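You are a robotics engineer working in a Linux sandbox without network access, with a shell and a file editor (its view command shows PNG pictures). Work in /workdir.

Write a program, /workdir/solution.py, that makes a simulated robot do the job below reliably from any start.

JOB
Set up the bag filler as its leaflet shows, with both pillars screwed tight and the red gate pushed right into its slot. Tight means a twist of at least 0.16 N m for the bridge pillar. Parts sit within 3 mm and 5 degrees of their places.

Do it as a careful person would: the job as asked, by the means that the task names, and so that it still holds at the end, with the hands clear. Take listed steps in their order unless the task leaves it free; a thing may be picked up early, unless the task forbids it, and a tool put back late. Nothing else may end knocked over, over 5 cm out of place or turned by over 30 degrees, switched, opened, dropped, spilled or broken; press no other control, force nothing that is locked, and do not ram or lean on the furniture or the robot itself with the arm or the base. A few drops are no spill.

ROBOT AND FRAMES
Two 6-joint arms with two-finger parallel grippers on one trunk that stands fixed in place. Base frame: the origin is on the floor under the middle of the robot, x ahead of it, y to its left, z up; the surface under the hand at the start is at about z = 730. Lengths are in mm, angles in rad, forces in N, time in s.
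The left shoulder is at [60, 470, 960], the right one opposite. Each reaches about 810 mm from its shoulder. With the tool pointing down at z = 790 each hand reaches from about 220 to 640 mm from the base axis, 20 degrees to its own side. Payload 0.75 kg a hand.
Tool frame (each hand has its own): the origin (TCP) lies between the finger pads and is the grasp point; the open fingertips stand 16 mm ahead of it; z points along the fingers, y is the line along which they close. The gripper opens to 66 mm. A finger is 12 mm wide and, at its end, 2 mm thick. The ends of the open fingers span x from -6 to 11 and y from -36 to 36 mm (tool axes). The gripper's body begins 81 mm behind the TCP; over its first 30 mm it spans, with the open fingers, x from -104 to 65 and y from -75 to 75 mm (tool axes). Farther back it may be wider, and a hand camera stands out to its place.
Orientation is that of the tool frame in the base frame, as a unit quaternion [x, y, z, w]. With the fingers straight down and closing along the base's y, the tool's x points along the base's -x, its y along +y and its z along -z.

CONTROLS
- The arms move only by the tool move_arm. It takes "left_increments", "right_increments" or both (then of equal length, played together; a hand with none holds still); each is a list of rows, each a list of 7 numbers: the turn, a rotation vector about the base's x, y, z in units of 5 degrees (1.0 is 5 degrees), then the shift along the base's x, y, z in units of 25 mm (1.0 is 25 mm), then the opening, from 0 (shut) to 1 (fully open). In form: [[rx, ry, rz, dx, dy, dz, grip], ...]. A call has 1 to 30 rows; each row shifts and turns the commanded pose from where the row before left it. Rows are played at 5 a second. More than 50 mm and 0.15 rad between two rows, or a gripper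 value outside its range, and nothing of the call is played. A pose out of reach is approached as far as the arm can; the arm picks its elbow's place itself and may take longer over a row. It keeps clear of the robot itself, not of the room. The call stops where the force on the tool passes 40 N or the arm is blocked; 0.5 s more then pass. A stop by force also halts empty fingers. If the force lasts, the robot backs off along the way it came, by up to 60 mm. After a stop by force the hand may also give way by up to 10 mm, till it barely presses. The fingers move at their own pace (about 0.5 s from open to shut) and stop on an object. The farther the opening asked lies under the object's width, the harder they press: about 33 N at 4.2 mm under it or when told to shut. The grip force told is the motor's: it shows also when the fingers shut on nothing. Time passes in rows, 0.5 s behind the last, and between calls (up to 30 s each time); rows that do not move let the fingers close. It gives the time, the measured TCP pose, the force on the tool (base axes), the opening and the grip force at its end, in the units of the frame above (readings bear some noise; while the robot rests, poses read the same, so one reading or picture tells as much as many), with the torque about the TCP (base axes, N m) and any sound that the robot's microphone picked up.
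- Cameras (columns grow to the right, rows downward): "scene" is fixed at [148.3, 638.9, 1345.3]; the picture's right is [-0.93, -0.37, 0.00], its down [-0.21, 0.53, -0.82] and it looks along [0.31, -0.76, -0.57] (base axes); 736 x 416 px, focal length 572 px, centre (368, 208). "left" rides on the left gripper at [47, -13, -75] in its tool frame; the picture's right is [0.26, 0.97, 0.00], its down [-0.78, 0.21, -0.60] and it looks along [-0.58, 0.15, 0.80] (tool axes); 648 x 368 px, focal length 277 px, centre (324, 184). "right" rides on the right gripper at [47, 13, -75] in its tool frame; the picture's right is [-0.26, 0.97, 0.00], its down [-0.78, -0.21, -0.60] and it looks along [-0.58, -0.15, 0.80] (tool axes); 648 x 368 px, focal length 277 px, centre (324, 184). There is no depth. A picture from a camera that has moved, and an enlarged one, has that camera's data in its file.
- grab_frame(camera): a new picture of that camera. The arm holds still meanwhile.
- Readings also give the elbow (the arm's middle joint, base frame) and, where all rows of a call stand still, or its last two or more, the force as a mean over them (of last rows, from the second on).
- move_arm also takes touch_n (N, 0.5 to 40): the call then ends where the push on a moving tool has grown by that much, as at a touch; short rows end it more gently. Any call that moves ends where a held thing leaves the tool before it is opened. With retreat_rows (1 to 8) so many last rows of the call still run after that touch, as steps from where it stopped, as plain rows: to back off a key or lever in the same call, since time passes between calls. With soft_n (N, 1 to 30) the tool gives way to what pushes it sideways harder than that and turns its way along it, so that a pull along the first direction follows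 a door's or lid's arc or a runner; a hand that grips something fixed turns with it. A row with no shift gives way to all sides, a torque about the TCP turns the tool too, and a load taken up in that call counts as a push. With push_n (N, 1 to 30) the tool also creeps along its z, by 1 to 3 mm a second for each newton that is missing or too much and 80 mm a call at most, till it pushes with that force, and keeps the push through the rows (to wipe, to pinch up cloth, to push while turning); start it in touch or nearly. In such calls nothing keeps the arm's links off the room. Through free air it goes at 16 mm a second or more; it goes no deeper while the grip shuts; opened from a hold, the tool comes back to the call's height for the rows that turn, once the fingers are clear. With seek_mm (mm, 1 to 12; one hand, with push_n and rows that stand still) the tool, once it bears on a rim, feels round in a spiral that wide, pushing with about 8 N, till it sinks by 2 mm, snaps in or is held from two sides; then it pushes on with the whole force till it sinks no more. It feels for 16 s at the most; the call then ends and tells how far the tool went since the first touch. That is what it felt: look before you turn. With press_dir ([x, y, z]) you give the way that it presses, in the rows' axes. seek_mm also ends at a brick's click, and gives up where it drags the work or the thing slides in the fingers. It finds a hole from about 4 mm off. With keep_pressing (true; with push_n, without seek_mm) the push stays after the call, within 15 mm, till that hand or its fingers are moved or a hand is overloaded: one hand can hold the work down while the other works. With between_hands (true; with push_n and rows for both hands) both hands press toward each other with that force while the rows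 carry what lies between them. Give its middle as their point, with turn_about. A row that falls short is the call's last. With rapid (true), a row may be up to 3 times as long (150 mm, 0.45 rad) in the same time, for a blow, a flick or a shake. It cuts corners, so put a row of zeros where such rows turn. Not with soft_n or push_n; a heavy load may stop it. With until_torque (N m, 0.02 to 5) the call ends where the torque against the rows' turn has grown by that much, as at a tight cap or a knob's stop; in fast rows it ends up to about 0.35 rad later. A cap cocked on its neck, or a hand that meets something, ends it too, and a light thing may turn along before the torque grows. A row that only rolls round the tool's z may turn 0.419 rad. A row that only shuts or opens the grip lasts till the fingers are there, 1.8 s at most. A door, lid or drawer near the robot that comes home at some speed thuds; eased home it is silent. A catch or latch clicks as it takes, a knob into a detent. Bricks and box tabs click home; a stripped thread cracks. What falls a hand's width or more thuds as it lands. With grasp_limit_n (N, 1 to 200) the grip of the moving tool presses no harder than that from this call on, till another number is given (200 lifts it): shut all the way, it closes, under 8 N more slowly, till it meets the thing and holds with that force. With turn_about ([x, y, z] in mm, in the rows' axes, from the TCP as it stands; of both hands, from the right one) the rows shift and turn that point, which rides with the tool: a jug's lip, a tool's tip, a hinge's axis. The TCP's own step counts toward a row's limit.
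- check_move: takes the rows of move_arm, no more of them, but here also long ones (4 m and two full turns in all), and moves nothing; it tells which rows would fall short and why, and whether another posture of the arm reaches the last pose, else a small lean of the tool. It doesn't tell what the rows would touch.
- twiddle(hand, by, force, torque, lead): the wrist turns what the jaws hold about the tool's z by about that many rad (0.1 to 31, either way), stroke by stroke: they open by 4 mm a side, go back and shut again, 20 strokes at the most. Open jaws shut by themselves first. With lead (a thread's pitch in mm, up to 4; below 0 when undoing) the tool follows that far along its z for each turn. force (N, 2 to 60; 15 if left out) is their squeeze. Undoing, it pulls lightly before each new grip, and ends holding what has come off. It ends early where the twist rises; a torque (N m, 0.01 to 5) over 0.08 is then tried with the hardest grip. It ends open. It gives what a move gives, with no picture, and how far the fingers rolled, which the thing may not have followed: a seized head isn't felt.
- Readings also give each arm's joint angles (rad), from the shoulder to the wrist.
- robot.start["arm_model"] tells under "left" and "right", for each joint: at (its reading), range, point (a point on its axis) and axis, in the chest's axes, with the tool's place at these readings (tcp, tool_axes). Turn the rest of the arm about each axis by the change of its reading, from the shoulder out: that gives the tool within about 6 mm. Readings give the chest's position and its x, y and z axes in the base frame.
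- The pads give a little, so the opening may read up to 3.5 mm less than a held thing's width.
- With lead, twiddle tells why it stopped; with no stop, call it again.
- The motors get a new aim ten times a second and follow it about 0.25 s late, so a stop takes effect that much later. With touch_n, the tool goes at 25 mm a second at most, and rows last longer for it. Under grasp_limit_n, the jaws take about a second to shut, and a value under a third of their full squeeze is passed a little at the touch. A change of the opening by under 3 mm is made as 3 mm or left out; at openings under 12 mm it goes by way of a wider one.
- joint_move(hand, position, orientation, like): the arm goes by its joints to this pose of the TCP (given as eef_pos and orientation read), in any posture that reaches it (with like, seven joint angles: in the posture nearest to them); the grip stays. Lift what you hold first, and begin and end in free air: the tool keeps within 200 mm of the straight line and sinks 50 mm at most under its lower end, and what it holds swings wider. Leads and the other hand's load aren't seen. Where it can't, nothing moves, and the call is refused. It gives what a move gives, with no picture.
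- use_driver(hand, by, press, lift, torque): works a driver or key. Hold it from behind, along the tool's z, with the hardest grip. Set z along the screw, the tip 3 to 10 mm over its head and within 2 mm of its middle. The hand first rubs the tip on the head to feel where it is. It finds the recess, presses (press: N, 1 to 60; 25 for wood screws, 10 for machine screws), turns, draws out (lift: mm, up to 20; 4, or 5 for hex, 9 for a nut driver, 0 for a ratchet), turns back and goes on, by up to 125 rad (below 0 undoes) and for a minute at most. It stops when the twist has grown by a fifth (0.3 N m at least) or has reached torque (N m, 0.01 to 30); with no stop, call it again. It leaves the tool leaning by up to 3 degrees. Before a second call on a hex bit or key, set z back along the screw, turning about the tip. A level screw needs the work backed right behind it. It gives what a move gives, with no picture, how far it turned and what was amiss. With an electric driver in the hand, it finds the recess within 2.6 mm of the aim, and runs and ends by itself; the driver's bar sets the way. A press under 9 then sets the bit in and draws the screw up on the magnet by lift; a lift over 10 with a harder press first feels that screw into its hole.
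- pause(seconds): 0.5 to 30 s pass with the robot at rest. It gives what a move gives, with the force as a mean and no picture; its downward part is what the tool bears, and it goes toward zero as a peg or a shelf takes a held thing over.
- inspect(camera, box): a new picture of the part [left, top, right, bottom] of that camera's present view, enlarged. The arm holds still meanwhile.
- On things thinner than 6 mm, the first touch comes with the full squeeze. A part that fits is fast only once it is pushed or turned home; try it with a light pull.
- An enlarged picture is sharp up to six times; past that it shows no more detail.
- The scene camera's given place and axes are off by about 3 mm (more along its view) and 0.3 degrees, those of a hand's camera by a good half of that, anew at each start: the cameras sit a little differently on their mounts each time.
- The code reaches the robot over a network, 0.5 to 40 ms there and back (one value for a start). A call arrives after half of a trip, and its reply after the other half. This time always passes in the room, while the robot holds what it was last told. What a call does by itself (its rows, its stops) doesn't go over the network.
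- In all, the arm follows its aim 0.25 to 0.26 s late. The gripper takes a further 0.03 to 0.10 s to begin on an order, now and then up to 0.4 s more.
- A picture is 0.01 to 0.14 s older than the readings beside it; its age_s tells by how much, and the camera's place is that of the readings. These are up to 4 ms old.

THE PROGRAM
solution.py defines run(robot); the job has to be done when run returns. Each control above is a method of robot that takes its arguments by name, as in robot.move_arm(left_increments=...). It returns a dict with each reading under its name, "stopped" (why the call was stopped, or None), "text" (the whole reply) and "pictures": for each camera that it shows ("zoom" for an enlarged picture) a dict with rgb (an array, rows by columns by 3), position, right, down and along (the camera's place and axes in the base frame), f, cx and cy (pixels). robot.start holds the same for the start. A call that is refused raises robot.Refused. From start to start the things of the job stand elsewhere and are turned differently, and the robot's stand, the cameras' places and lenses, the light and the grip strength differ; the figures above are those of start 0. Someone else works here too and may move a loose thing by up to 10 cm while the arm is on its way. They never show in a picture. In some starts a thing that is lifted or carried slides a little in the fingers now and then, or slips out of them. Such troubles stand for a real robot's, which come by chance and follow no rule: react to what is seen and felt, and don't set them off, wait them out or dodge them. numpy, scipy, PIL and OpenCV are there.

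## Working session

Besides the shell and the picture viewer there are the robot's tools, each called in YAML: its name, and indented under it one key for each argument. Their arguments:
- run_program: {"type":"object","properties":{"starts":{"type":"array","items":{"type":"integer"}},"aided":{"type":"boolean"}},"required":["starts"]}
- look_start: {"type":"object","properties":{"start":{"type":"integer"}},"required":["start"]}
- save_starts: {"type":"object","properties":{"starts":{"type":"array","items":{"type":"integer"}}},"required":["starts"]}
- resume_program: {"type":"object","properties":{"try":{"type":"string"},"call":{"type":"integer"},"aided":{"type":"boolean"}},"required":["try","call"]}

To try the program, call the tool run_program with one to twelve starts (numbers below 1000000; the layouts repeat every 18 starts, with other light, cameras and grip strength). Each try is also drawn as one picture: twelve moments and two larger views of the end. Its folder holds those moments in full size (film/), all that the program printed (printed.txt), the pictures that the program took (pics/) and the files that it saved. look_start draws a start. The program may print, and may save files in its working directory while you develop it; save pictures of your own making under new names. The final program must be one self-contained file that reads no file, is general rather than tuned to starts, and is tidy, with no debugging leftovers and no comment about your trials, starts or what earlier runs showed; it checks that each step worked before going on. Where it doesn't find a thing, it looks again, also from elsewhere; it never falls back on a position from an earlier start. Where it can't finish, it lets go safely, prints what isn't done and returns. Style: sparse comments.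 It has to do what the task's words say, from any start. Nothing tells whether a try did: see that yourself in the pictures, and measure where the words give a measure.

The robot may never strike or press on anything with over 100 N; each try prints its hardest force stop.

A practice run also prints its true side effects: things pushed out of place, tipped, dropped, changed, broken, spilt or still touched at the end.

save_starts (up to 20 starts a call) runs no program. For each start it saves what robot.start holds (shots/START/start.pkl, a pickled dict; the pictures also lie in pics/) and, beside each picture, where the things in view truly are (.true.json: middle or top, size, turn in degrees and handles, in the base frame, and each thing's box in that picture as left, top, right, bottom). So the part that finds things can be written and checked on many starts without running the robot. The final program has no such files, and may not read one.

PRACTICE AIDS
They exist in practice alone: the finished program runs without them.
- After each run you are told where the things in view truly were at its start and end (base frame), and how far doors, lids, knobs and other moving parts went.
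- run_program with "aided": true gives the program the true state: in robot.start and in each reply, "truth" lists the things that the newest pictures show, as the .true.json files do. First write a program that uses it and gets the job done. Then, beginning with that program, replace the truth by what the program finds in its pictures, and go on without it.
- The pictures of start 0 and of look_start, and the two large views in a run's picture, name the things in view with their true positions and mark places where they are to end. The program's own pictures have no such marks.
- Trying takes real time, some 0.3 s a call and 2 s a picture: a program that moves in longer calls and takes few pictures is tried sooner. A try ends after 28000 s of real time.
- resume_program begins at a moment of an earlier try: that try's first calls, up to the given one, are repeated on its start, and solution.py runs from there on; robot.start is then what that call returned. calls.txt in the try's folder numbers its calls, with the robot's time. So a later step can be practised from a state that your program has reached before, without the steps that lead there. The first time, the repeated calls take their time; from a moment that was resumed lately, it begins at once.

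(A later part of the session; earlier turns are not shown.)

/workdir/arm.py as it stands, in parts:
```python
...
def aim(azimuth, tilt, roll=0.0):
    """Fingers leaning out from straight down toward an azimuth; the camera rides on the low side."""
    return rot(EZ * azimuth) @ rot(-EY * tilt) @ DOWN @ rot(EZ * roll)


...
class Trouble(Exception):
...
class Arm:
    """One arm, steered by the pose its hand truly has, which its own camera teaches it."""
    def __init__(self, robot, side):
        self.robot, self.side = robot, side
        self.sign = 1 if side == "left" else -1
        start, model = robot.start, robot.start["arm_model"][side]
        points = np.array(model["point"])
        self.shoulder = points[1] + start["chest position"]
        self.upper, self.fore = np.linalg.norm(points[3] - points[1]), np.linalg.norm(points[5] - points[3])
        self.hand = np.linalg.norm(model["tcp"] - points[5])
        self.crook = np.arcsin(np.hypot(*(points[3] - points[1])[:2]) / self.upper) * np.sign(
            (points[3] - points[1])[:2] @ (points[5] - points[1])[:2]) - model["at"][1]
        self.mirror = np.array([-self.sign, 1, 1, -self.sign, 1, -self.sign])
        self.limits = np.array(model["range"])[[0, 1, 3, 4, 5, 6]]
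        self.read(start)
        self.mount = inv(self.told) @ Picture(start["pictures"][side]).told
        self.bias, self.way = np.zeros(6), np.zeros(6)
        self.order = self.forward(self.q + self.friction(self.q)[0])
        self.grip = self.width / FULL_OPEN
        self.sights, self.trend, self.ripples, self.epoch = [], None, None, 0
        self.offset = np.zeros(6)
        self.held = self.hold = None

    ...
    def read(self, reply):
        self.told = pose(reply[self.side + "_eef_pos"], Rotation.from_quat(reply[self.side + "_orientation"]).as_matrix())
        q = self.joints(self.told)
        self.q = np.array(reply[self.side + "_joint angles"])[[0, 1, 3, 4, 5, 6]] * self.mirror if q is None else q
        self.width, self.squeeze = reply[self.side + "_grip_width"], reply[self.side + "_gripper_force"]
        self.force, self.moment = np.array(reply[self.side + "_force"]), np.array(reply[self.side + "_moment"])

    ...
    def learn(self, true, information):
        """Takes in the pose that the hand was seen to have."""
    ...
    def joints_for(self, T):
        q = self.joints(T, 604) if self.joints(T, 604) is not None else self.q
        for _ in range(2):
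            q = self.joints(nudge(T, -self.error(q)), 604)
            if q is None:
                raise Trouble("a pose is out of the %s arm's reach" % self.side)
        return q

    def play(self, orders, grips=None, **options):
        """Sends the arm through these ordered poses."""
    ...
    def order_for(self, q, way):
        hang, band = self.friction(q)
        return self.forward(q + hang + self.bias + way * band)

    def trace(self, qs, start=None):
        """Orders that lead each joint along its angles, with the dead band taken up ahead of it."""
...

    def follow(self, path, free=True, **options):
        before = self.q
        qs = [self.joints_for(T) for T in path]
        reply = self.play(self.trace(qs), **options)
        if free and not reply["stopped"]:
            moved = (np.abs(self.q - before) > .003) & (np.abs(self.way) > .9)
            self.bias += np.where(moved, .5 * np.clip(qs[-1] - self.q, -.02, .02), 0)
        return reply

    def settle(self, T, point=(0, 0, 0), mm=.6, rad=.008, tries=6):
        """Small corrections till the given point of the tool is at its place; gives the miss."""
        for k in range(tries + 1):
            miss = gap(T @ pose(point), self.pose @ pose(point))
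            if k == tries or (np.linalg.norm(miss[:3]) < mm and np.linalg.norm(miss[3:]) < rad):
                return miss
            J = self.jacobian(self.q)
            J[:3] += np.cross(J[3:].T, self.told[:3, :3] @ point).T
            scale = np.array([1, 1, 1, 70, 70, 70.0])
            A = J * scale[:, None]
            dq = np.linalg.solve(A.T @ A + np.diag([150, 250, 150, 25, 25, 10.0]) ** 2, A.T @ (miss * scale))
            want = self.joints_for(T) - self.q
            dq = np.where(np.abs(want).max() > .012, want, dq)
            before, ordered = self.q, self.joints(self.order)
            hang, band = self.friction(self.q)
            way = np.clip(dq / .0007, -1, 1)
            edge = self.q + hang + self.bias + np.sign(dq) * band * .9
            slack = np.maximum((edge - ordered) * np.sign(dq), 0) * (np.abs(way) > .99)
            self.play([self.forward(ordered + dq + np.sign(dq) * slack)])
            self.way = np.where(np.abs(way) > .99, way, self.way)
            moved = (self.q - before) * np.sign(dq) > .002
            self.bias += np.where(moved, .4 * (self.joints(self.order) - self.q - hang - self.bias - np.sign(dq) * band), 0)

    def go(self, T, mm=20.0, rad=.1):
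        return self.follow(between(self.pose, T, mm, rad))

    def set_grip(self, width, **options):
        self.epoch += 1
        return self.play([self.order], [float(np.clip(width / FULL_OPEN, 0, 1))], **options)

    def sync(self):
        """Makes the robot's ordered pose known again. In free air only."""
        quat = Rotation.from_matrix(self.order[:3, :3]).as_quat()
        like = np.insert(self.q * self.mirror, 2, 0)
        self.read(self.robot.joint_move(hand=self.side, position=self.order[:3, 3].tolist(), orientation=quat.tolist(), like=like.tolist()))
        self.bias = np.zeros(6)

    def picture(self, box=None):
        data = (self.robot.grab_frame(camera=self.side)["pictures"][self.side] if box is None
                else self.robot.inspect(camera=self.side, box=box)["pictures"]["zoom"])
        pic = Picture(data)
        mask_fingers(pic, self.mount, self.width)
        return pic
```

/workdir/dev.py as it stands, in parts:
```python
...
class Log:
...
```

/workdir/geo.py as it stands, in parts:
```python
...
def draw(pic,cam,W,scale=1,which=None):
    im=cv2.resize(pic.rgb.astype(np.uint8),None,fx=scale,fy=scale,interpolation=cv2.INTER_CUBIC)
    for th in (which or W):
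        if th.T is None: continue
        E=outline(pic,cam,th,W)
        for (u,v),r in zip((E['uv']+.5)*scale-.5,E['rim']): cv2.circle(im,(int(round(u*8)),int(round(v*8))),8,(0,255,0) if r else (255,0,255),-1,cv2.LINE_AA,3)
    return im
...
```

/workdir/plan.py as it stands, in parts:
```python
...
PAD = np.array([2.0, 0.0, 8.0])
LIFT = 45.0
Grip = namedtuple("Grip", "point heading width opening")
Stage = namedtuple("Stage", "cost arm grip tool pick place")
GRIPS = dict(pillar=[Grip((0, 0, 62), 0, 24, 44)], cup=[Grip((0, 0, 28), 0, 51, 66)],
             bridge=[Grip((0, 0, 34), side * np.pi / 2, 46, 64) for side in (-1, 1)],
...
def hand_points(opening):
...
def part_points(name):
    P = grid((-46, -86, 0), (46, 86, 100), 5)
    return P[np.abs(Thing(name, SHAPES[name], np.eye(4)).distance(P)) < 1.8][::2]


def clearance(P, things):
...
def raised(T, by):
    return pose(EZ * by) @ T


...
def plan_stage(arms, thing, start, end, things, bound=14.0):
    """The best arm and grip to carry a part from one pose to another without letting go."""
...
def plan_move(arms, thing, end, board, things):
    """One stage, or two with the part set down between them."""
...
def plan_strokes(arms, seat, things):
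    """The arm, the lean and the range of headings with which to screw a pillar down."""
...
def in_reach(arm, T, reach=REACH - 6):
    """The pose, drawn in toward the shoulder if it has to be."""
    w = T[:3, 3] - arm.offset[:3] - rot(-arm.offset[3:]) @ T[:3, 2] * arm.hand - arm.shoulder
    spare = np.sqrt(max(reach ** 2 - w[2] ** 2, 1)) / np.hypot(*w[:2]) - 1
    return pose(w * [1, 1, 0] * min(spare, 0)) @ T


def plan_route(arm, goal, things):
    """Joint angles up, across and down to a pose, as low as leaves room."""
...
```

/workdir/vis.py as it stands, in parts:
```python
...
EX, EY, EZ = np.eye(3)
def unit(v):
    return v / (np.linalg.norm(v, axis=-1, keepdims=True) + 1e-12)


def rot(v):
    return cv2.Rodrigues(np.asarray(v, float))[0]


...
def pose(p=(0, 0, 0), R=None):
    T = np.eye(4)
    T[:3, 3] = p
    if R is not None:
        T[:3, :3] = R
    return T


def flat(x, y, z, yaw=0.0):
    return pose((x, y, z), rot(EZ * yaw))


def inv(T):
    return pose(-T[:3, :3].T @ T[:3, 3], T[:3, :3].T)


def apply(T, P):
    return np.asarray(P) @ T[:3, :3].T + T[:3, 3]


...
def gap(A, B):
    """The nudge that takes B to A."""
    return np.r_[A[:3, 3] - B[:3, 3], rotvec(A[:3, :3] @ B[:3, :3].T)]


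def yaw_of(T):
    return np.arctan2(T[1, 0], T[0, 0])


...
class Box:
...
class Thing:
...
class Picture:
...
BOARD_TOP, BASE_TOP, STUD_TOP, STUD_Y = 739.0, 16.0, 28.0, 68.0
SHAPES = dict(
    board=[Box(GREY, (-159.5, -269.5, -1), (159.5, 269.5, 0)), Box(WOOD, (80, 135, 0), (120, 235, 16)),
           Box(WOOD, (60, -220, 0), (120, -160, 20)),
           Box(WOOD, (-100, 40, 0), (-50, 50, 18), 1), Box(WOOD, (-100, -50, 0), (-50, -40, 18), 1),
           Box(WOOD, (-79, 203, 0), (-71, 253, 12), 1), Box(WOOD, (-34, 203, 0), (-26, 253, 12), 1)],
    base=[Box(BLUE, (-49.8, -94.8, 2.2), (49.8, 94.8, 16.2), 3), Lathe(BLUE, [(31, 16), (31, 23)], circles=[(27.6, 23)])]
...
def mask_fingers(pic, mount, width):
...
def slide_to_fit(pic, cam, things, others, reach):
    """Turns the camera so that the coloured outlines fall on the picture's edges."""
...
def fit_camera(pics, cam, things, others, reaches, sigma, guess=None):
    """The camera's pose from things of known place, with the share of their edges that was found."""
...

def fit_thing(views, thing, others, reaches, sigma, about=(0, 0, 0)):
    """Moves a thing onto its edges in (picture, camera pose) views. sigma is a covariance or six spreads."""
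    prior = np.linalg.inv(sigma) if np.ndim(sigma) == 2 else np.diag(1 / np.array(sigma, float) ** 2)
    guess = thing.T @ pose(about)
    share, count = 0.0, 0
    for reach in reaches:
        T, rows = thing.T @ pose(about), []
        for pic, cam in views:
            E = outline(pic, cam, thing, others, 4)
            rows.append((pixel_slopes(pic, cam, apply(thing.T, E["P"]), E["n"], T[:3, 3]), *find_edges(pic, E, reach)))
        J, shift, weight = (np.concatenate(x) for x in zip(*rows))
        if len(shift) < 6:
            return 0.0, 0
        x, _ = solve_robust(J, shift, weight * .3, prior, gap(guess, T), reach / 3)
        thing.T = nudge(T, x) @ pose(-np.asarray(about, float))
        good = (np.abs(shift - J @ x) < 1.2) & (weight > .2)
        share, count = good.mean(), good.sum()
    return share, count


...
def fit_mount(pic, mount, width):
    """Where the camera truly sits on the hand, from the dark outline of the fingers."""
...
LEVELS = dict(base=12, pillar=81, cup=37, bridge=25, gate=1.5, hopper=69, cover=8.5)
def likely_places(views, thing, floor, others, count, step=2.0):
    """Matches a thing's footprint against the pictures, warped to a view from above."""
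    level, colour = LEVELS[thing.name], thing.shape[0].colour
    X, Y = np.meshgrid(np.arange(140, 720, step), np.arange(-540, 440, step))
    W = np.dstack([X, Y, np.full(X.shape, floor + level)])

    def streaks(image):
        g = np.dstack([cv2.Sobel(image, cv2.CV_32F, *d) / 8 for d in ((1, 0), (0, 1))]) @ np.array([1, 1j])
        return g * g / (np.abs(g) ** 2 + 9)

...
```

```bash
cd /workdir && python3 - <<'E'
s=open('plan.py').read()
s=s.replace("cup=[Grip((0, 0, 28), 0, 51, 66)],","\n             cup=[Grip((0, 0, 28), 0, 51, 66)] + [Grip((0, side * 24.4, 31), 0, 2, 16) for side in (-1, 1)],").replace("44)], \n","44)],\n")
open('plan.py','w').write(s)
s=open('vis.py').read()
s=s.replace("def fit_thing(views, thing, others, reaches, sigma, about=(0, 0, 0)):","def fit_thing(views, thing, others, reaches, sigma, about=(0, 0, 0), guess=None):")
s=s.replace("    guess = thing.T @ pose(about)\n","    guess = (thing.T if guess is None else guess) @ pose(about)\n")
open('vis.py','w').write(s)
s=open('arm.py').read()
s=s.replace("def settle(self, T, point=(0, 0, 0), mm=.6, rad=.008, tries=6):","def settle(self, T, point=(0, 0, 0), mm=.6, rad=.008, care=(1, 1, 1), tries=10):")
s=s.replace("(np.linalg.norm(miss[:3]) < mm and","(np.linalg.norm(miss[:3] * care) < mm and")
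s=s.replace("scale = np.array([1, 1, 1, 70, 70, 70.0])","scale = np.r_[care, 70, 70, 70.0]")
s=s.replace('''    def go(self''','''    def relax(self):
        """Takes the strain out of the joints without moving them."""
        self.way = np.zeros(6)
        self.play([self.order_for(self.q, self.way)])

    def go(self''')
s=s.replace('''        mask_fingers(pic, self.mount, self.width)''','''        if not self.calibrated:
            mount = fit_mount(pic, self.mount, self.width)
            if mount is not None:
                self.mount, self.calibrated = mount, True
        mask_fingers(pic, self.mount, self.width)''')
s=s.replace('''        self.bias, self.way = np.zeros(6), np.zeros(6)
''','''        self.calibrated = False
        self.bias, self.way = np.zeros(6), np.zeros(6)
''')
s=s.replace("self.held = self.hold = None","self.held = self.hold = self.first_hold = None")
open('arm.py','w').write(s)
E
cat > job.py <<'E'
from plan import *

BASE_ON_BOARD = pose((60, 0, 0))
HOLDERS = dict(pillar=[(100, 155, 0), (100, 215, 0)], hopper=[(90, -190, 8)], gate=[(-44, 228, 12)])
# Each part's place on the base, and how deep it goes into what takes it.
SEATS = dict(cup=((0, 0, BASE_TOP), 7), bridge=((0, 0, 82), 17), gate=((-18, 0, 102.7), 0),
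             hopper=((0, 0, 108), 12), cover=((0, 0, 171), 7))
PITCH, THREAD = 1.25, 5.4
COARSE, FINE = (14, 9, 6, 4, 2.5), (6, 4, 2.5)


class Lost(Trouble):
    pass


class Job:
    def __init__(self, robot):
        self.robot = robot
        self.arms = [Arm(robot, side) for side in ("left", "right")]
        self.board, self.base, self.cup, self.bridge, self.gate, self.hopper, self.cover, *self.pillars = (
            Thing(name, SHAPES[name]) for name in ("board", "base", "cup", "bridge", "gate", "hopper", "cover", "pillar", "pillar"))
        self.parts = [self.bridge, self.cover, self.gate, self.hopper, self.cup, *self.pillars]
        self.mounted, self.walls, self.busy = {}, [], None

    def things(self, but=None):
        return [t for t in [self.board, self.base, *self.parts] if t.T is not None and t is not but]

    def obstacles(self, but=None):
        return self.things(but) + self.walls

    def home(self, arm):
        return pose((300, arm.sign * 410, 1010), aim(0, 0))

    def travel(self, arm, goal):
        if self.busy not in (None, arm):
            self.travel(self.busy, self.home(self.busy))
        self.busy = arm
        self.check(arm, arm.run(plan_route(arm, goal, self.obstacles(arm.held))))

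    def check(self, arm, reply):
        if reply["stopped"]:
            raise Trouble("the %s arm was stopped: %s" % (arm.side, reply["stopped"]))

    def wake(self):
        for arm in self.arms:
            arm.go(raised(arm.pose, max(1000 - arm.pose[2, 3], 0)))
            arm.go(self.home(arm), 30)
            arm.sync()

    def board_views(self):
        yield Picture(self.robot.start["pictures"]["scene"])
        yield Picture(self.robot.grab_frame(camera="scene")["pictures"]["scene"])
        for x, y in ((400, 120), (400, -120), (320, 200), (320, -200), (460, 250), (460, -250)):
            arm = self.arms[int(y < 0)]
            arm.go(in_reach(arm, pose((x, y, 1010), aim(-arm.sign * .4, 0))), 30)
            pic = arm.picture()
            arm.go(self.home(arm), 30)
            yield pic

    def find_board(self):
        for pic in self.board_views():
            best = .6, None
            for T in likely_places([(pic, pic.told)], self.base, BOARD_TOP, [], 2):
                base = Thing("base", self.base.shape, T)
                fit_thing([(pic, pic.told)], base, [], COARSE, (10, 10, .1, 1e-3, 1e-3, .1))
                pair = [base, Thing("board", self.board.shape, base.T @ inv(BASE_ON_BOARD))]
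                cam, _, share, count = fit_camera([pic], pic.told, pair, pair, (12, 9) + FINE, (15, .04))
                if share > best[0] and count > 150:
                    turn = rot(EZ * gap(pic.told, cam)[5])
                    at = pic.told[:3, 3] + turn @ (base.T[:3, 3] - cam[:3, 3])
                    best = share, flat(at[0], at[1], BOARD_TOP, yaw_of(turn @ base.T[:3, :3]))
            if best[1] is not None:
                self.base.T, self.board.T = best[1], best[1] @ inv(BASE_ON_BOARD)
                table = Thing("table", [Box(None, (-900, -900, -90), (900, 900, -9))], self.board.T)
                leaflet = Thing("leaflet", [Box(None, (0, -600, -50), (300, 600, 320))], self.board.T @ pose((168, 0, 0), rot(EY * .42)))
                self.walls = [table, leaflet]
                return
        raise Trouble("the board was not found")

    def look(self, arm, shaken=False):
        """Takes a picture, and learns from it where the hand, its load and the base are."""
        pic = arm.picture()
        if arm.held:
            self.see_hold(arm, pic)
        things, guess = self.things(), arm.pose @ arm.mount
        anchors = [self.board] if shaken else [self.board, self.base, *self.mounted]
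        for wide in (len(arm.sights) < 2, True):
            cam = slide_to_fit(pic, guess, anchors, things, 40 if not arm.sights else 16) if wide else guess
            cam, H, share, count = fit_camera([pic], cam, anchors, things, COARSE if wide else FINE,
                                              (15, .05) if wide else (4, .015), guess)
            if share > .55 and count > 20:
                true, M = cam @ inv(arm.mount), np.eye(6)
                M[:3, 3:] = np.cross(np.eye(3), cam[:3, 3] - true[:3, 3]).T
                arm.learn(true, M.T @ H @ M)
                break
        view = pic, arm.pose @ arm.mount
        if arm.held:
            arm.held.T = arm.pose @ arm.hold
        self.follow_base(view, 3 if shaken else .4)
        return view

    def follow_base(self, view, mm):
        before = self.base.T
        share, count = fit_thing([view], self.base, self.things(), COARSE if mm > 1 else FINE, (mm, mm, 1e-3, 1e-6, 1e-6, mm / 100))
        if share < .55 or count < 30:
            self.base.T = before
        for part, seat in self.mounted.items():
            part.T = self.base.T @ seat

    def see_hold(self, arm, pic):
        for reaches in (FINE if arm.hold is not arm.first_hold else COARSE, (30, 20) + COARSE):
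            part = Thing(arm.held.name, arm.held.shape, arm.hold)
            share, count = fit_thing([(pic, arm.mount)], part, [], reaches, (2, .4, 2, .04, .04, .04),
                                     apply(inv(arm.first_hold), PAD), arm.first_hold)
            if share > .55 and count > 15:
                arm.hold = part.T
                return
        raise Lost("the %s is not in the hand" % arm.held.name)

    def fit_standing(self, views, part, reaches, mm):
        lean = .05 if part is self.bridge else 1e-4
        return fit_thing(views, part, self.things(), reaches, (mm, mm, min(mm, 6), lean, lean, mm / 50), (0, 0, LEVELS[part.name]))

    def spot(self, views, part):
        """Searches the pictures for a part that stands somewhere on or by the board."""
        part.T = None
        others, best = self.things(), (0, None)
        guesses = [self.board.T @ pose(p) for p in HOLDERS.get(part.name, [])]
        for T in guesses + likely_places(views, part, BOARD_TOP, others, 4):
            part.T = T
            share, count = self.fit_standing(views, part, COARSE, 10)
            clear = clearance(apply(part.T, part_points(part.name)), others[1:]) > -3
            if clear and count > 25 and share > max(best[0], .55):
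                best = share, part.T
        part.T = best[1]

    def survey(self, parts):
        for part in parts:
            part.T = None
        views = []
        rounds = ([(x, y) for y in (190, 60, -60, -190) for x in ((-130, 0) if abs(y) > 100 else (-110,))],
                  [(x, y) for y in (260, 130, 0, -130, -260) for x in (-190, -60, 70)])
        for spots in rounds:
            for x, y in spots:
                at = apply(self.board.T, (x, y, 250))
                arm = self.arms[int(at[1] < 0)]
                self.travel(arm, in_reach(arm, pose(at, aim(-arm.sign * .25, 0))))
                views.append(self.look(arm))
            for part in parts:
                if part.T is None:
                    self.spot(views, part)
            if all(part.T is not None for part in parts):
                return
        raise Trouble("not found: " + ", ".join(part.name for part in parts if part.T is None))

    def watch(self, arm, part, mm):
        """Looks at a standing part again and takes in where it is now."""
        before = part.T
        share, count = self.fit_standing([self.look(arm)], part, COARSE if mm > 2 else FINE, mm)
        if share < .5 or count < 15:
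            part.T = before
            raise Lost("the %s is no longer where it was" % part.name)

    def pick(self, part, stage):
        arm, part.T = stage.arm, stage.pick
        self.travel(arm, in_reach(arm, raised(part.T @ stage.tool, 110)))
        self.watch(arm, part, 6)
        arm.set_grip(stage.grip.opening)
        self.travel(arm, raised(part.T @ stage.tool, LIFT))
        self.watch(arm, part, 3)
        arm.settle(raised(part.T @ stage.tool, LIFT), PAD, 1.5, .02, (1, 1, .2))
        self.check(arm, arm.go(part.T @ stage.tool, 8))
        self.watch(arm, part, 1)
        arm.settle(part.T @ stage.tool, PAD, .6, .012, (1, 1, .6))
        arm.set_grip(0, grasp_limit_n=200)
        if not -5 < arm.width - stage.grip.width < 3:
            raise Lost("the fingers missed the %s" % part.name)
        arm.held = part
        arm.hold = arm.first_hold = inv(arm.pose) @ part.T
        self.check(arm, arm.go(raised(arm.pose, LIFT - 8), 6))
        self.look(arm)

    def advance(self, arm, at, start, end, lag=4.5, step=2.5):
        """Goes along at(s) from start to end until something holds the hand back; gives the s reached."""
        last, way = arm.q, unit(at(1)[:3, 3] - at(0)[:3, 3])
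        for s in np.linspace(start, end, int(abs(start - end) / step) + 2)[1:]:
            q = arm.joints_for(at(s))
            self.check(arm, arm.play(arm.trace([q], last)))
            last, reached = q, (arm.pose[:3, 3] - at(0)[:3, 3]) @ way
            if reached - s > lag:
                break
        return reached

    def line_up(self, arm, goal, point, mm=.45, rad=.008, care=(1, 1, .4)):
        """Looks and corrects in turn until a point of the held part is seen at its place."""
        for _ in range(4):
            self.look(arm)
            tip = apply(arm.hold, point)
            miss = gap(goal() @ pose(tip), arm.pose @ pose(tip))
            if np.linalg.norm(miss[:3] * care) < mm * 1.3 and np.linalg.norm(miss[3:]) < rad * 1.5:
                return
            arm.settle(goal(), tip, mm, rad, care)

    def put(self, arm, seat, depth, enough=1.5):
        """Lowers the held part to a pose on the base's frame, of which the last depth is a close fit."""
        def at(height):
            return raised(self.base.T @ seat, height) @ inv(arm.hold)

        self.travel(arm, at(max(depth + 18, LIFT - 10)))
        self.look(arm)
        for _ in range(4):
            self.check(arm, arm.go(at(depth + 4), 6))
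            self.line_up(arm, lambda: at(depth + 4), (0, 0, 0), *((.45, .008) if depth else (1.5, .01)))
            if self.advance(arm, at, depth + 4, -3.5) < enough:
                return
            self.look(arm)
            if gap(arm.pose, at(0))[2] < enough:
                return
        raise Trouble("the %s does not go in" % arm.held.name)

    def release(self, arm, opening):
        arm.relax()
        part, arm.held = arm.held, None
        part.T = arm.pose @ arm.hold
        arm.set_grip(opening)
        self.check(arm, arm.go(raised(arm.pose, LIFT - 5), 8))

    def bring(self, part, seat):
        """Gets a part into a hand that can take it to its seat; gives that stage."""
        stages = plan_move(self.arms, part, self.base.T @ seat, self.board, self.obstacles(part))[1]
        if stages and len(stages) > 1:
            self.pick(part, stages[0])
            self.put(stages[0].arm, inv(self.base.T) @ stages[0].place, 0, 3)
            self.release(stages[0].arm, stages[0].grip.opening)
            part.T = stages[0].place
            self.watch(stages[0].arm, part, 4)
            stages = [plan_stage(self.arms, part, part.T, self.base.T @ seat, self.obstacles(part), 24)]
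        if not stages or not stages[0]:
            raise Trouble("no arm can carry the %s" % part.name)
        self.pick(part, stages[0])
        return stages[0]

    def confirm(self, arm, part, seat, mm=1.5, rad=.04):
        """Checks by eye that a part sits at its place."""
        view = self.look(arm)
        part.T = self.base.T @ seat
        share, count = fit_thing([view], part, self.things(), COARSE, (3, 3, 3, .04, .04, .04), (0, 0, LEVELS[part.name]))
        miss = gap(part.T, self.base.T @ seat)
        if share < .5 or count < 15:
            raise Lost("the %s is not seen at its place" % part.name)
        if np.linalg.norm(miss[:3]) > mm or np.linalg.norm(miss[3:]) > rad:
            raise Trouble("the %s does not sit at its place" % part.name)
        self.mounted[part] = inv(self.base.T) @ part.T

    def mount(self, part, place, depth, mm=2.0):
        base = self.base.T
        stage = self.bring(part, pose(place))
        seat = pose(place, base[:3, :3].T @ stage.place[:3, :3])
        self.put(stage.arm, seat, depth, mm)
        self.release(stage.arm, stage.grip.opening)
        self.confirm(stage.arm, part, seat, mm)

    def next_pillar(self):
        """The loose pillar and the free stud that make the easiest pair."""
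        studs = [y for y in (-STUD_Y, STUD_Y) if not any(abs(self.mounted[p][1, 3] - y) < 9 for p in self.pillars if p in self.mounted)]
        loose = [p for p in self.pillars if p not in self.mounted]
        costs = [plan_move(self.arms, p, self.base.T @ pose((0, studs[0], BASE_TOP + THREAD)), self.board, self.obstacles(p))[0]
                 for p in loose]
        return loose[int(np.argmin(costs))], studs[0]

    def twist(self, arm):
        return -arm.moment @ arm.pose[:3, 2]

    def screw(self, pillar, y):
        stud = pose((0, y, BASE_TOP))
        arm, tool, heading, sweep = plan_strokes(self.arms, self.base.T @ stud, self.obstacles(pillar))
        height = THREAD

        def hand(turned, press=0.0):
            return self.base.T @ stud @ flat(0, 0, height - press, heading - turned) @ tool

        def swing(a, b, press=0.0):
            angles = np.linspace(a, b, int(abs(b - a) / .11) + 2)[1:]
            qs = [arm.joints_for(hand(angle, press)) for angle in angles]
            self.check(arm, arm.play(arm.trace(qs, arm.joints_for(hand(a, press)) if press else None)))

        self.travel(arm, raised(hand(sweep), LIFT))
        arm.set_grip(40)
        self.look(arm)
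        arm.settle(raised(hand(sweep), LIFT), PAD, 1.5, .02, (1, 1, .2))
        self.check(arm, arm.go(hand(sweep), 8))
        self.look(arm)
        swing(sweep, sweep / 2)
        self.look(arm)
        back_from = sweep / 2
        for _ in range(int(2 * THREAD / PITCH * 2 * np.pi / sweep)):
            swing(back_from, 0)
            view = self.look(arm, shaken=True)
            seen = Thing("pillar", pillar.shape, self.base.T @ stud @ pose(EZ * height))
            share, count = fit_thing([view], seen, self.things(pillar), FINE, (.5, .5, 2, .005, .005, .005), (0, 0, 60))
            if share < .5:
                raise Lost("the pillar is no longer on its stud")
            height = float(np.clip(seen.T[2, 3] - BOARD_TOP - BASE_TOP, 0, THREAD + 1))
            self.mounted[pillar] = stud @ pose(EZ * height)
            arm.settle(hand(0), PAD, .5, .02, (1, 1, .2))
            arm.set_grip(0, grasp_limit_n=12)
            arm.follow([hand(0, 3)], free=False)
            swing(0, .15, 3)
            if self.twist(arm) > .14 and height < 1.5 and self.tighten(arm, hand):
                break
            swing(.15, sweep, 3)
            arm.relax()
            arm.set_grip(40)
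            back_from = sweep
        else:
            raise Trouble("the pillar does not come tight")
        arm.relax()
        arm.set_grip(40)
        self.check(arm, arm.go(raised(arm.pose, LIFT - 5), 8))
        self.look(arm, shaken=True)
        del self.mounted[pillar]
        self.confirm(arm, pillar, stud)

    def tighten(self, arm, hand):
        arm.set_grip(0, grasp_limit_n=200)
        last = arm.joints_for(hand(.15, 3))
        for angle in np.arange(.15, .45, .012):
            q = arm.joints_for(hand(angle, 9))
            self.check(arm, arm.play(arm.trace([q], last)))
            last = q
            if self.twist(arm) > .32:
                return True
        return False

    def set_pillar(self):
        pillar, y = self.next_pillar()
        self.mount(pillar, (0, y, BASE_TOP + THREAD), STUD_TOP - BASE_TOP - THREAD)
        self.screw(pillar, y)
E
python3 - <<'E'
s=open('/workdir/arm.py').read()
s=s.replace('''    def follow(self, path, free=True, **options):
        before = self.q
        qs = [self.joints_for(T) for T in path]
        reply''','''    def follow(self, path, free=True, **options):
        return self.run([self.joints_for(T) for T in path], free, **options)

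    def run(self, qs, free=True, **options):
        before = self.q
        reply''')
open('/workdir/arm.py','w').write(s)
E
cat > mon.py <<'E'
"""Development monitor: wraps the job's methods to log what they do."""
import sys,time,traceback,functools
from dev import *
import job as J, vis as V, arm as A, plan as P
from job import *
from geo import draw,savem
def deg(d): return np.r_[d[:3],np.degrees(d[3:])]
LOG=open('mon.txt','w'); S=dict(n=0,depth=0,robot=None)
def log(*a):
    print('%4d'%(S['robot'].n if S['robot'] else 0),' '*S['depth']+' '.join(('%.2f'%x if isinstance(x,(float,np.floating)) else str(x)) for x in a),file=LOG,flush=True)
def wrap(obj,name,after=None,before=None):
    f=getattr(obj,name)
    @functools.wraps(f)
    def g(*a,**k):
        st=before(*a,**k) if before else None
        S['depth']+=1
        try: r=f(*a,**k)
        except Exception as e:
            log('!!',name,type(e).__name__,e); raise
        finally: S['depth']-=1
        if after: after(st,r,*a,**k)
        return r
    setattr(obj,name,g)
def truth(job,names=None):
    r=job.robot.grab_frame(camera='scene'); tr=r.get('truth')
    if tr is None: return
    tr=tr['things'] if isinstance(tr,dict) else tr
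    log('TRUTH',' | '.join('%s %s y%d t%d z%d'%(t['name'].split()[-1],[int(c) for c in t['centre'][:2]],t['yaw']+90,t['tilt'],t['foot_top_z'][0]) for t in tr if (names is None or t['name'].split()[-1] in names) and 'leaflet' not in t['name']))
fits=[]
wrap(J,'fit_camera',lambda st,r,*a,**k: fits.append('cam %.2f/%d'%r[2:]))
wrap(J,'fit_thing',lambda st,r,*a,**k: fits.append('%s %.2f/%d'%(a[1].name,*r)))
def take():
    s=' '.join(fits[-8:]); fits.clear(); return s
def look_b(job,arm,*a,**k): fits.clear(); return arm.pose,arm.hold,job.base.T
def look_a(st,r,job,arm,*a,**k):
    S['n']+=1; cv2.imwrite('o%03d.jpg'%S['n'],draw(r[0],r[1],job.things())[...,::-1])
    log('look',S['n'],arm.side[0],arm.pose[:3,3].round(1),'surp',deg(gap(arm.pose,st[0])),'base',deg(gap(job.base.T,st[2]))[[0,1,5]],take(),*(['hold',deg(gap(arm.hold@pose(apply(inv(arm.first_hold),PAD)),arm.first_hold@pose(apply(inv(arm.first_hold),PAD))))] if arm.held else []))
wrap(Job,'look',look_a,look_b)
wrap(Job,'watch',lambda st,r,job,arm,part,*a,**k: log('watch',part.name,part.T[:3,3],'moved',deg(gap(part.T,st)),take()),lambda job,arm,part,*a,**k: part.T)
wrap(Job,'spot',lambda st,r,job,views,part,*a,**k: log('spot',part.name,None if part.T is None else (part.T[:3,3],round(np.degrees(yaw_of(part.T)))),take()))
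wrap(Job,'find_board',lambda st,r,job: log('board',job.board.T[:3,3],np.degrees(yaw_of(job.board.T)),take()))
wrap(Arm,'settle',lambda st,r,arm,*a,**k: log('settle',S['robot'].n-st,deg(r)),lambda *a,**k:S['robot'].n)
wrap(Arm,'set_grip',lambda st,r,arm,w,**k: log('grip',w,arm.width,arm.squeeze,'shift',deg(gap(arm.pose,st))),lambda arm,*a,**k:arm.pose)
def play_a(st,r,arm,*a,**k):
    if r['stopped'] or r.get('sound'): log('** stopped',r['stopped'],'sound',r.get('sound'))
wrap(Arm,'play',play_a)
wrap(Job,'advance',lambda st,r,job,arm,at,a,b,*c,**k: log('advance',a,'->',b,'reached',r,'off',deg(gap(arm.pose,at(r))),'F',arm.force))
wrap(Job,'twist',lambda st,r,job,arm: log('twist',r,'F',arm.force,'M',arm.moment))
def conf_a(st,r,job,arm,part,seat,*a,**k): log('confirm',part.name,deg(gap(part.T,job.base.T@seat)),take()); truth(job,('base',part.name))
wrap(Job,'confirm',conf_a)
def stg(s): return '%s t%d w%d az%d>%d to %s cost %.1f'%(s.arm.side,round(np.degrees(np.arccos(np.clip(-s.tool[2,2],-1,1)))),s.grip.width,np.degrees(yaw_of(s.pick)+s.grip.heading),np.degrees(yaw_of(s.place)+s.grip.heading),s.place[:3,3].round(),s.cost)
wrap(Job,'pick',None,lambda job,part,s: log('PICK',part.name,stg(s)))
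wrap(J,'plan_strokes',lambda st,r,*a: log('STROKES',r[0].side,round(np.degrees(np.arccos(np.clip(-r[1][2,2],-1,1)))),np.degrees(r[2]),np.degrees(r[3])))
for n in('put','release','screw','survey','tighten'): wrap(Job,n,None,lambda *a,n=n,**k: log(n.upper()))
def start(robot):
    S['robot']=Log(robot); return S['robot']
E
cat > solution.py <<'E'
import sys; sys.path.insert(0,'/workdir')
from mon import *
def run(robot):
    job=Job(start(robot))
    try:
        job.wake(); job.find_board(); job.survey(job.parts); truth(job)
        job.set_pillar(); job.set_pillar()
        job.mount(job.cup,*SEATS['cup']); job.mount(job.bridge,*SEATS['bridge'])
    except Exception: log(traceback.format_exc()); print('failed')
    truth(job)
E
```

```text
(no output)
```

run_program:
  starts: [3]
  aided: true

```text
start 3: the program ran to its end; ended at 40 s after 24 calls; force stops 0; side effects: none; picture: runs/013_start3/film.png
truly, at the start (base frame, mm): catch cup middle [370.0, 153.0, 758.0], turned -90.0 degrees; hopper bridge middle [320.0, 0.0, 760.0], turned -90.0 degrees; slide gate middle [356.0, 228.0, 763.0], turned -90.0 degrees; button hopper middle [490.0, -190.0, 782.0], turned -90.0 degrees; hopper cover middle [350.0, -190.0, 754.0], turned -90.0 degrees; bridge pillar middle [500.0, 215.0, 788.0], turned -90.0 degrees; bridge pillar middle [500.0, 155.0, 788.0], turned -90.0 degrees; filler board middle [400.0, 0.0, 744.0], turned -90.0 degrees; filler base middle [460.0, 0.0, 753.0], turned -90.0 degrees; bag filler leaflet middle [696.0, 85.0, 863.0], turned -85.0 degrees
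truly, at the end (base frame, mm): catch cup middle [370.0, 153.0, 758.0], turned -90.0 degrees; hopper bridge middle [320.0, 0.0, 760.0], turned -90.0 degrees; slide gate middle [356.0, 228.0, 763.0], turned -90.0 degrees; button hopper middle [490.0, -190.0, 782.0], turned -90.0 degrees; hopper cover middle [350.0, -190.0, 754.0], turned -90.0 degrees; bridge pillar middle [500.0, 215.0, 788.0], turned -90.0 degrees; bridge pillar middle [500.0, 155.0, 788.0], turned -90.0 degrees; bag filler leaflet middle [696.0, 85.0, 863.0], turned -85.0 degrees; filler base middle [460.0, 0.0, 753.0], turned -90.0 degrees; filler board middle [400.0, 0.0, 744.0], turned -90.0 degrees
failed
```

```bash
cd /workdir && cat runs/013_start3/mon.txt | cut -c1-230 | head -120
```

```text
   6 board [398.75  -2.98 739.  ] -0.10 base 0.65/119 cam 0.68/412 base 0.66/120 cam 0.31/186 base 0.31/57 cam 0.43/261 base 0.30/55 cam 0.23/136
   6 SURVEY
   8  look 1 l [266.7 185.1 988.2] surp [-2.14 -3.01 -1.89 -0.41 -0.05  0.62] base [-0.02 -0.13  0.  ] cam 0.86/243 base 0.91/42
  10  look 2 l [398.6 187.  989.5] surp [-0.02 -0.63  1.14  0.07 -0.02 -0.18] base [ 0.16 -0.01 -0.  ] cam 0.84/188 base 0.78/90
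  12  look 3 l [287.4  55.6 988.8] surp [-0.56 -0.31  0.03  0.08  0.01  0.02] base [-0.06  0.07 -0.01] cam 0.73/254 base 0.72/139
  15  look 4 r [289.8 -70.8 989.1] surp [ 0.74 -5.63 -0.26 -1.13 -1.04  2.65] base [-0.06 -0.01  0.02] cam 0.76/237 base 0.74/143
  17  look 5 r [ 268.2 -190.5  987.8] surp [-1.12  0.32 -0.98  0.04  0.09  0.09] base [-0.03  0.07 -0.  ] cam 0.74/141 base 0.68/38
  19  look 6 r [ 396.1 -192.5  989.3] surp [-0.68 -0.36 -0.34 -0.21  0.09  0.05] base [ 0.1   0.1  -0.02] cam 0.68/125 base 0.74/75
  19  spot bridge (array([323.92,  -2.95, 740.72]), 0) bridge 0.93/602 bridge 0.83/499 bridge 0.33/217 bridge 0.29/172 bridge 0.38/238 bridge 0.29/167 bridge 0.17/118 bridge 0.18/109
  19  spot cover (array([ 347.9 , -192.79,  739.13]), 0) cover 0.86/276 cover 0.21/74 cover 0.09/30 cover 0.08/24
  19  spot gate (array([354.61, 225.03, 751.41]), 0) gate 0.88/166 gate 0.62/132 gate 0.46/76 gate 0.44/93 gate 0.34/61 gate 0.27/52 gate 0.36/65 gate 0.23/34
  19  spot hopper (array([ 487.14, -193.2 ,  748.01]), 0) hopper 0.92/278 hopper 0.92/277 hopper 0.43/182 hopper 0.35/147 hopper 0.19/65
  19  spot cup (array([368.83, 150.21, 738.02]), 0) cup 0.81/156 cup 0.46/124 cup 0.53/141 cup 0.28/35
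  19  spot pillar (array([498.33, 152.04, 739.46]), 0) pillar 0.97/195 pillar 0.91/128 pillar 0.97/195 pillar 0.46/128 pillar 0.91/128 pillar 0.47/136
  19  spot pillar (array([498.33, 152.03, 739.46]), 0) pillar 0.97/195 pillar 0.91/128 pillar 0.46/128 pillar 0.91/128 pillar 0.47/136 pillar 0.49/133
  20 TRUTH cup [370, 153] y0 t0 z739 | bridge [320, 0] y0 t0 z741 | gate [356, 228] y0 t0 z751 | hopper [490, -190] y0 t0 z747 | cover [350, -190] y0 t0 z739 | pillar [500, 155] y0 t0 z739 | base [460, 0] y0 t0 z739 | board [400, 
  20 PICK pillar left t30 w24 az-12>-48 to [459. -71. 760.] cost 2.0
  23   look 7 l [495.8 152.  917.4] surp [0. 0. 0. 0. 0. 0.] base [0. 0. 0.] cam 0.80/12 cam 0.80/12 base 0.00/0
  23   !! watch Lost the pillar is no longer where it was
  23  !! pick Lost the pillar is no longer where it was
  23 Traceback (most recent call last):
  File "solution.py", line 7, in run
    job.set_pillar(); job.set_pillar()
    ~~~~~~~~~~~~~~^^
  File "/workdir/job.py", line 337, in set_pillar
    self.mount(pillar, (0, y, BASE_TOP + THREAD), STUD_TOP - BASE_TOP - THREAD)
    ~~~~~~~~~~^^^^^^^^^^^^^^^^^^^^^^^^^^^^^^^^^^^^^^^^^^^^^^^^^^^^^^^^^^^^^^^^^
  File "/workdir/job.py", line 257, in mount
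    stage = self.bring(part, pose(place))
  File "/workdir/job.py", line 240, in bring
    self.pick(part, stages[0])
    ~~~~~~~~~^^^^^^^^^^^^^^^^^
  File "/workdir/mon.py", line 17, in g
    try: r=f(*a,**k)
           ~^^^^^^^^
  File "/workdir/job.py", line 167, in pick
    self.watch(arm, part, 6)
    ~~~~~~~~~~^^^^^^^^^^^^^^
  File "/workdir/mon.py", line 17, in g
    try: r=f(*a,**k)
           ~^^^^^^^^
  File "/workdir/job.py", line 162, in watch
    raise Lost("the %s is no longer where it was" % part.name)
job.Lost: the pillar is no longer where it was

  24 TRUTH cup [370, 153] y0 t0 z739 | bridge [320, 0] y0 t0 z741 | gate [356, 228] y0 t0 z751 | hopper [490, -190] y0 t0 z747 | cover [350, -190] y0 t0 z739 | pillar [500, 215] y0 t0 z739 | pillar [500, 155] y0 t0 z739 | base [46
```

```bash
cd /workdir && python3 - <<'E'
s=open('job.py').read()
s=s.replace("""            clear = clearance(apply(part.T, part_points(part.name)), others[1:]) > -3
""","""            clear = clearance(apply(part.T, [(0, 0, LEVELS[part.name])]), others[1:]) > 5
""")
s=s.replace("""        self.travel(arm, in_reach(arm, raised(part.T @ stage.tool, 110)))
""","""        self.travel(arm, self.vantage(arm, part.T @ stage.tool))
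""")
s=s.replace("""    def pick(self""","""    def vantage(self, arm, T, back=110):
        """A free pose behind T from which the hand's camera shows what is at T."""
        for up in range(0, 200, 20):
            goal = in_reach(arm, raised(T @ pose(-EZ * back), up))
            if clearance(apply(goal, hand_points(66)), self.obstacles()) > 22:
                break
        return goal

    def pick(self""")
open('job.py','w').write(s)
E
```

```text
  File "<stdin>", line 9
    """A free pose behind T from which the hand's camera shows what is at T."""
                                               ^
SyntaxError: unterminated string literal (detected at line 9)
```

run_program:
  starts: [3]
  aided: true

```text
start 3: the program ran to its end; ended at 40 s after 24 calls; force stops 0; side effects: none; picture: runs/014_start3/film.png
truly, at the start (base frame, mm): catch cup middle [370.0, 153.0, 758.0], turned -90.0 degrees; hopper bridge middle [320.0, 0.0, 760.0], turned -90.0 degrees; slide gate middle [356.0, 228.0, 763.0], turned -90.0 degrees; button hopper middle [490.0, -190.0, 782.0], turned -90.0 degrees; hopper cover middle [350.0, -190.0, 754.0], turned -90.0 degrees; bridge pillar middle [500.0, 215.0, 788.0], turned -90.0 degrees; bridge pillar middle [500.0, 155.0, 788.0], turned -90.0 degrees; filler board middle [400.0, 0.0, 744.0], turned -90.0 degrees; filler base middle [460.0, 0.0, 753.0], turned -90.0 degrees; bag filler leaflet middle [696.0, 85.0, 863.0], turned -85.0 degrees
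truly, at the end (base frame, mm): catch cup middle [370.0, 153.0, 758.0], turned -90.0 degrees; hopper bridge middle [320.0, 0.0, 760.0], turned -90.0 degrees; slide gate middle [356.0, 228.0, 763.0], turned -90.0 degrees; button hopper middle [490.0, -190.0, 782.0], turned -90.0 degrees; hopper cover middle [350.0, -190.0, 754.0], turned -90.0 degrees; bridge pillar middle [500.0, 215.0, 788.0], turned -90.0 degrees; bridge pillar middle [500.0, 155.0, 788.0], turned -90.0 degrees; bag filler leaflet middle [696.0, 85.0, 863.0], turned -85.0 degrees; filler base middle [460.0, 0.0, 753.0], turned -90.0 degrees; filler board middle [400.0, 0.0, 744.0], turned -90.0 degrees
failed
```

```bash
cd /workdir && cat runs/014_start3/mon.txt | cut -c1-200 | tail -n +16 | head -130
```

```text
  20 TRUTH cup [370, 153] y0 t0 z739 | bridge [320, 0] y0 t0 z741 | gate [356, 228] y0 t0 z751 | hopper [490, -190] y0 t0 z747 | cover [350, -190] y0 t0 z739 | pillar [500, 155] y0 t0 z739 | base [460
  20 PICK pillar left t30 w24 az-12>-48 to [459. -71. 760.] cost 2.0
  23   look 7 l [496.  151.9 917.3] surp [0. 0. 0. 0. 0. 0.] base [0. 0. 0.] cam 0.73/11 cam 0.73/11 base 0.00/0
  23   !! watch Lost the pillar is no longer where it was
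  23  !! pick Lost the pillar is no longer where it was
  23 Traceback (most recent call last):
  File "solution.py", line 7, in run
    job.set_pillar(); job.set_pillar()
    ~~~~~~~~~~~~~~^^
  File "/workdir/job.py", line 337, in set_pillar
    self.mount(pillar, (0, y, BASE_TOP + THREAD), STUD_TOP - BASE_TOP - THREAD)
    ~~~~~~~~~~^^^^^^^^^^^^^^^^^^^^^^^^^^^^^^^^^^^^^^^^^^^^^^^^^^^^^^^^^^^^^^^^^
  File "/workdir/job.py", line 257, in mount
    stage = self.bring(part, pose(place))
  File "/workdir/job.py", line 240, in bring
    self.pick(part, stages[0])
    ~~~~~~~~~^^^^^^^^^^^^^^^^^
  File "/workdir/mon.py", line 17, in g
    try: r=f(*a,**k)
           ~^^^^^^^^
  File "/workdir/job.py", line 167, in pick
    self.watch(arm, part, 6)
    ~~~~~~~~~~^^^^^^^^^^^^^^
  File "/workdir/mon.py", line 17, in g
    try: r=f(*a,**k)
           ~^^^^^^^^
  File "/workdir/job.py", line 162, in watch
    raise Lost("the %s is no longer where it was" % part.name)
job.Lost: the pillar is no longer where it was

  24 TRUTH cup [370, 153] y0 t0 z739 | bridge [320, 0] y0 t0 z741 | gate [356, 228] y0 t0 z751 | hopper [490, -190] y0 t0 z747 | cover [350, -190] y0 t0 z739 | pillar [500, 215] y0 t0 z739 | pillar [5
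```

```bash
cd /workdir && cat > ed.py <<'E'
"""usage: python3 ed.py < patch ; blocks: @@ file \n old \n ==== \n new"""
import sys
ok=True
for blk in sys.stdin.read().split('@@ ')[1:]:
    f,rest=blk.split('\n',1); old,new=rest.split('====\n',1); s=open(f.strip()).read()
    if '\n....\n' in old:
        a,b=old.split('....\n'); i=s.find(a); j=s.find(b,i+len(a)) if i>=0 else -1
        if s.count(a)!=1 or j<0: print('FAIL range',f,repr(a[:60]),s.count(a)); ok=False; continue
        s=s[:i]+new+s[j+len(b):]
    elif s.count(old)!=1: print('FAIL',f,s.count(old),repr(old[:70])); ok=False; continue
    else: s=s.replace(old,new)
    open(f.strip(),'w').write(s)
print('ok' if ok else 'ERRORS')
E
python3 ed.py <<'E'
@@ job.py
            clear = clearance(apply(part.T, part_points(part.name)), others[1:]) > -3
====
            clear = clearance(apply(part.T, [(0, 0, LEVELS[part.name])]), others[1:]) > 5
@@ job.py
        self.travel(arm, in_reach(arm, raised(part.T @ stage.tool, 110)))
====
        self.travel(arm, self.vantage(arm, part.T @ stage.tool))
@@ job.py
    def pick(self, part, stage):
====
    def vantage(self, arm, T, back=110):
        """A free pose behind T from which the hand's camera shows what is at T."""
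        for up in range(0, 200, 20):
            goal = in_reach(arm, raised(T @ pose(-EZ * back), up))
            if clearance(apply(goal, hand_points(66)), self.obstacles()) > 22:
                break
        return goal

    def pick(self, part, stage):
E
cat > last.sh <<'E'
#!/bin/bash
# prints the newest run folder for a start
ls -d /workdir/runs/*_start$1 | tail -1
E
chmod +x last.sh
```

```text
ok
```

run_program:
  starts: [3]
  aided: true

```text
start 3: the program ran to its end; ended at 695 s after 506 calls; force stops 0; side effects: filler cup is still touched; picture: runs/015_start3/film.png
truly, at the start (base frame, mm): catch cup middle [370.0, 153.0, 758.0], turned -90.0 degrees; hopper bridge middle [320.0, 0.0, 760.0], turned -90.0 degrees; slide gate middle [356.0, 228.0, 763.0], turned -90.0 degrees; button hopper middle [490.0, -190.0, 782.0], turned -90.0 degrees; hopper cover middle [350.0, -190.0, 754.0], turned -90.0 degrees; bridge pillar middle [500.0, 215.0, 788.0], turned -90.0 degrees; bridge pillar middle [500.0, 155.0, 788.0], turned -90.0 degrees; filler board middle [400.0, 0.0, 744.0], turned -90.0 degrees; filler base middle [460.0, 0.0, 753.0], turned -90.0 degrees; bag filler leaflet middle [696.0, 85.0, 863.0], turned -85.0 degrees
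truly, at the end (base frame, mm): catch cup middle [458.0, 3.0, 782.0], turned -111.0 degrees; hopper bridge middle [321.0, 0.0, 760.0], turned -90.0 degrees; slide gate middle [356.0, 228.0, 763.0], turned -90.0 degrees; button hopper middle [491.0, -190.0, 782.0], turned -90.0 degrees; hopper cover middle [351.0, -190.0, 754.0], turned -90.0 degrees; bridge pillar middle [461.0, 69.0, 805.0], turned -109.0 degrees; bridge pillar middle [460.0, -67.0, 805.0], turned -128.0 degrees; filler base middle [460.0, 1.0, 753.0], turned -90.0 degrees; filler board middle [401.0, 0.0, 744.0], turned -90.0 degrees; bag filler leaflet middle [696.0, 85.0, 863.0], turned -85.0 degrees
failed
```

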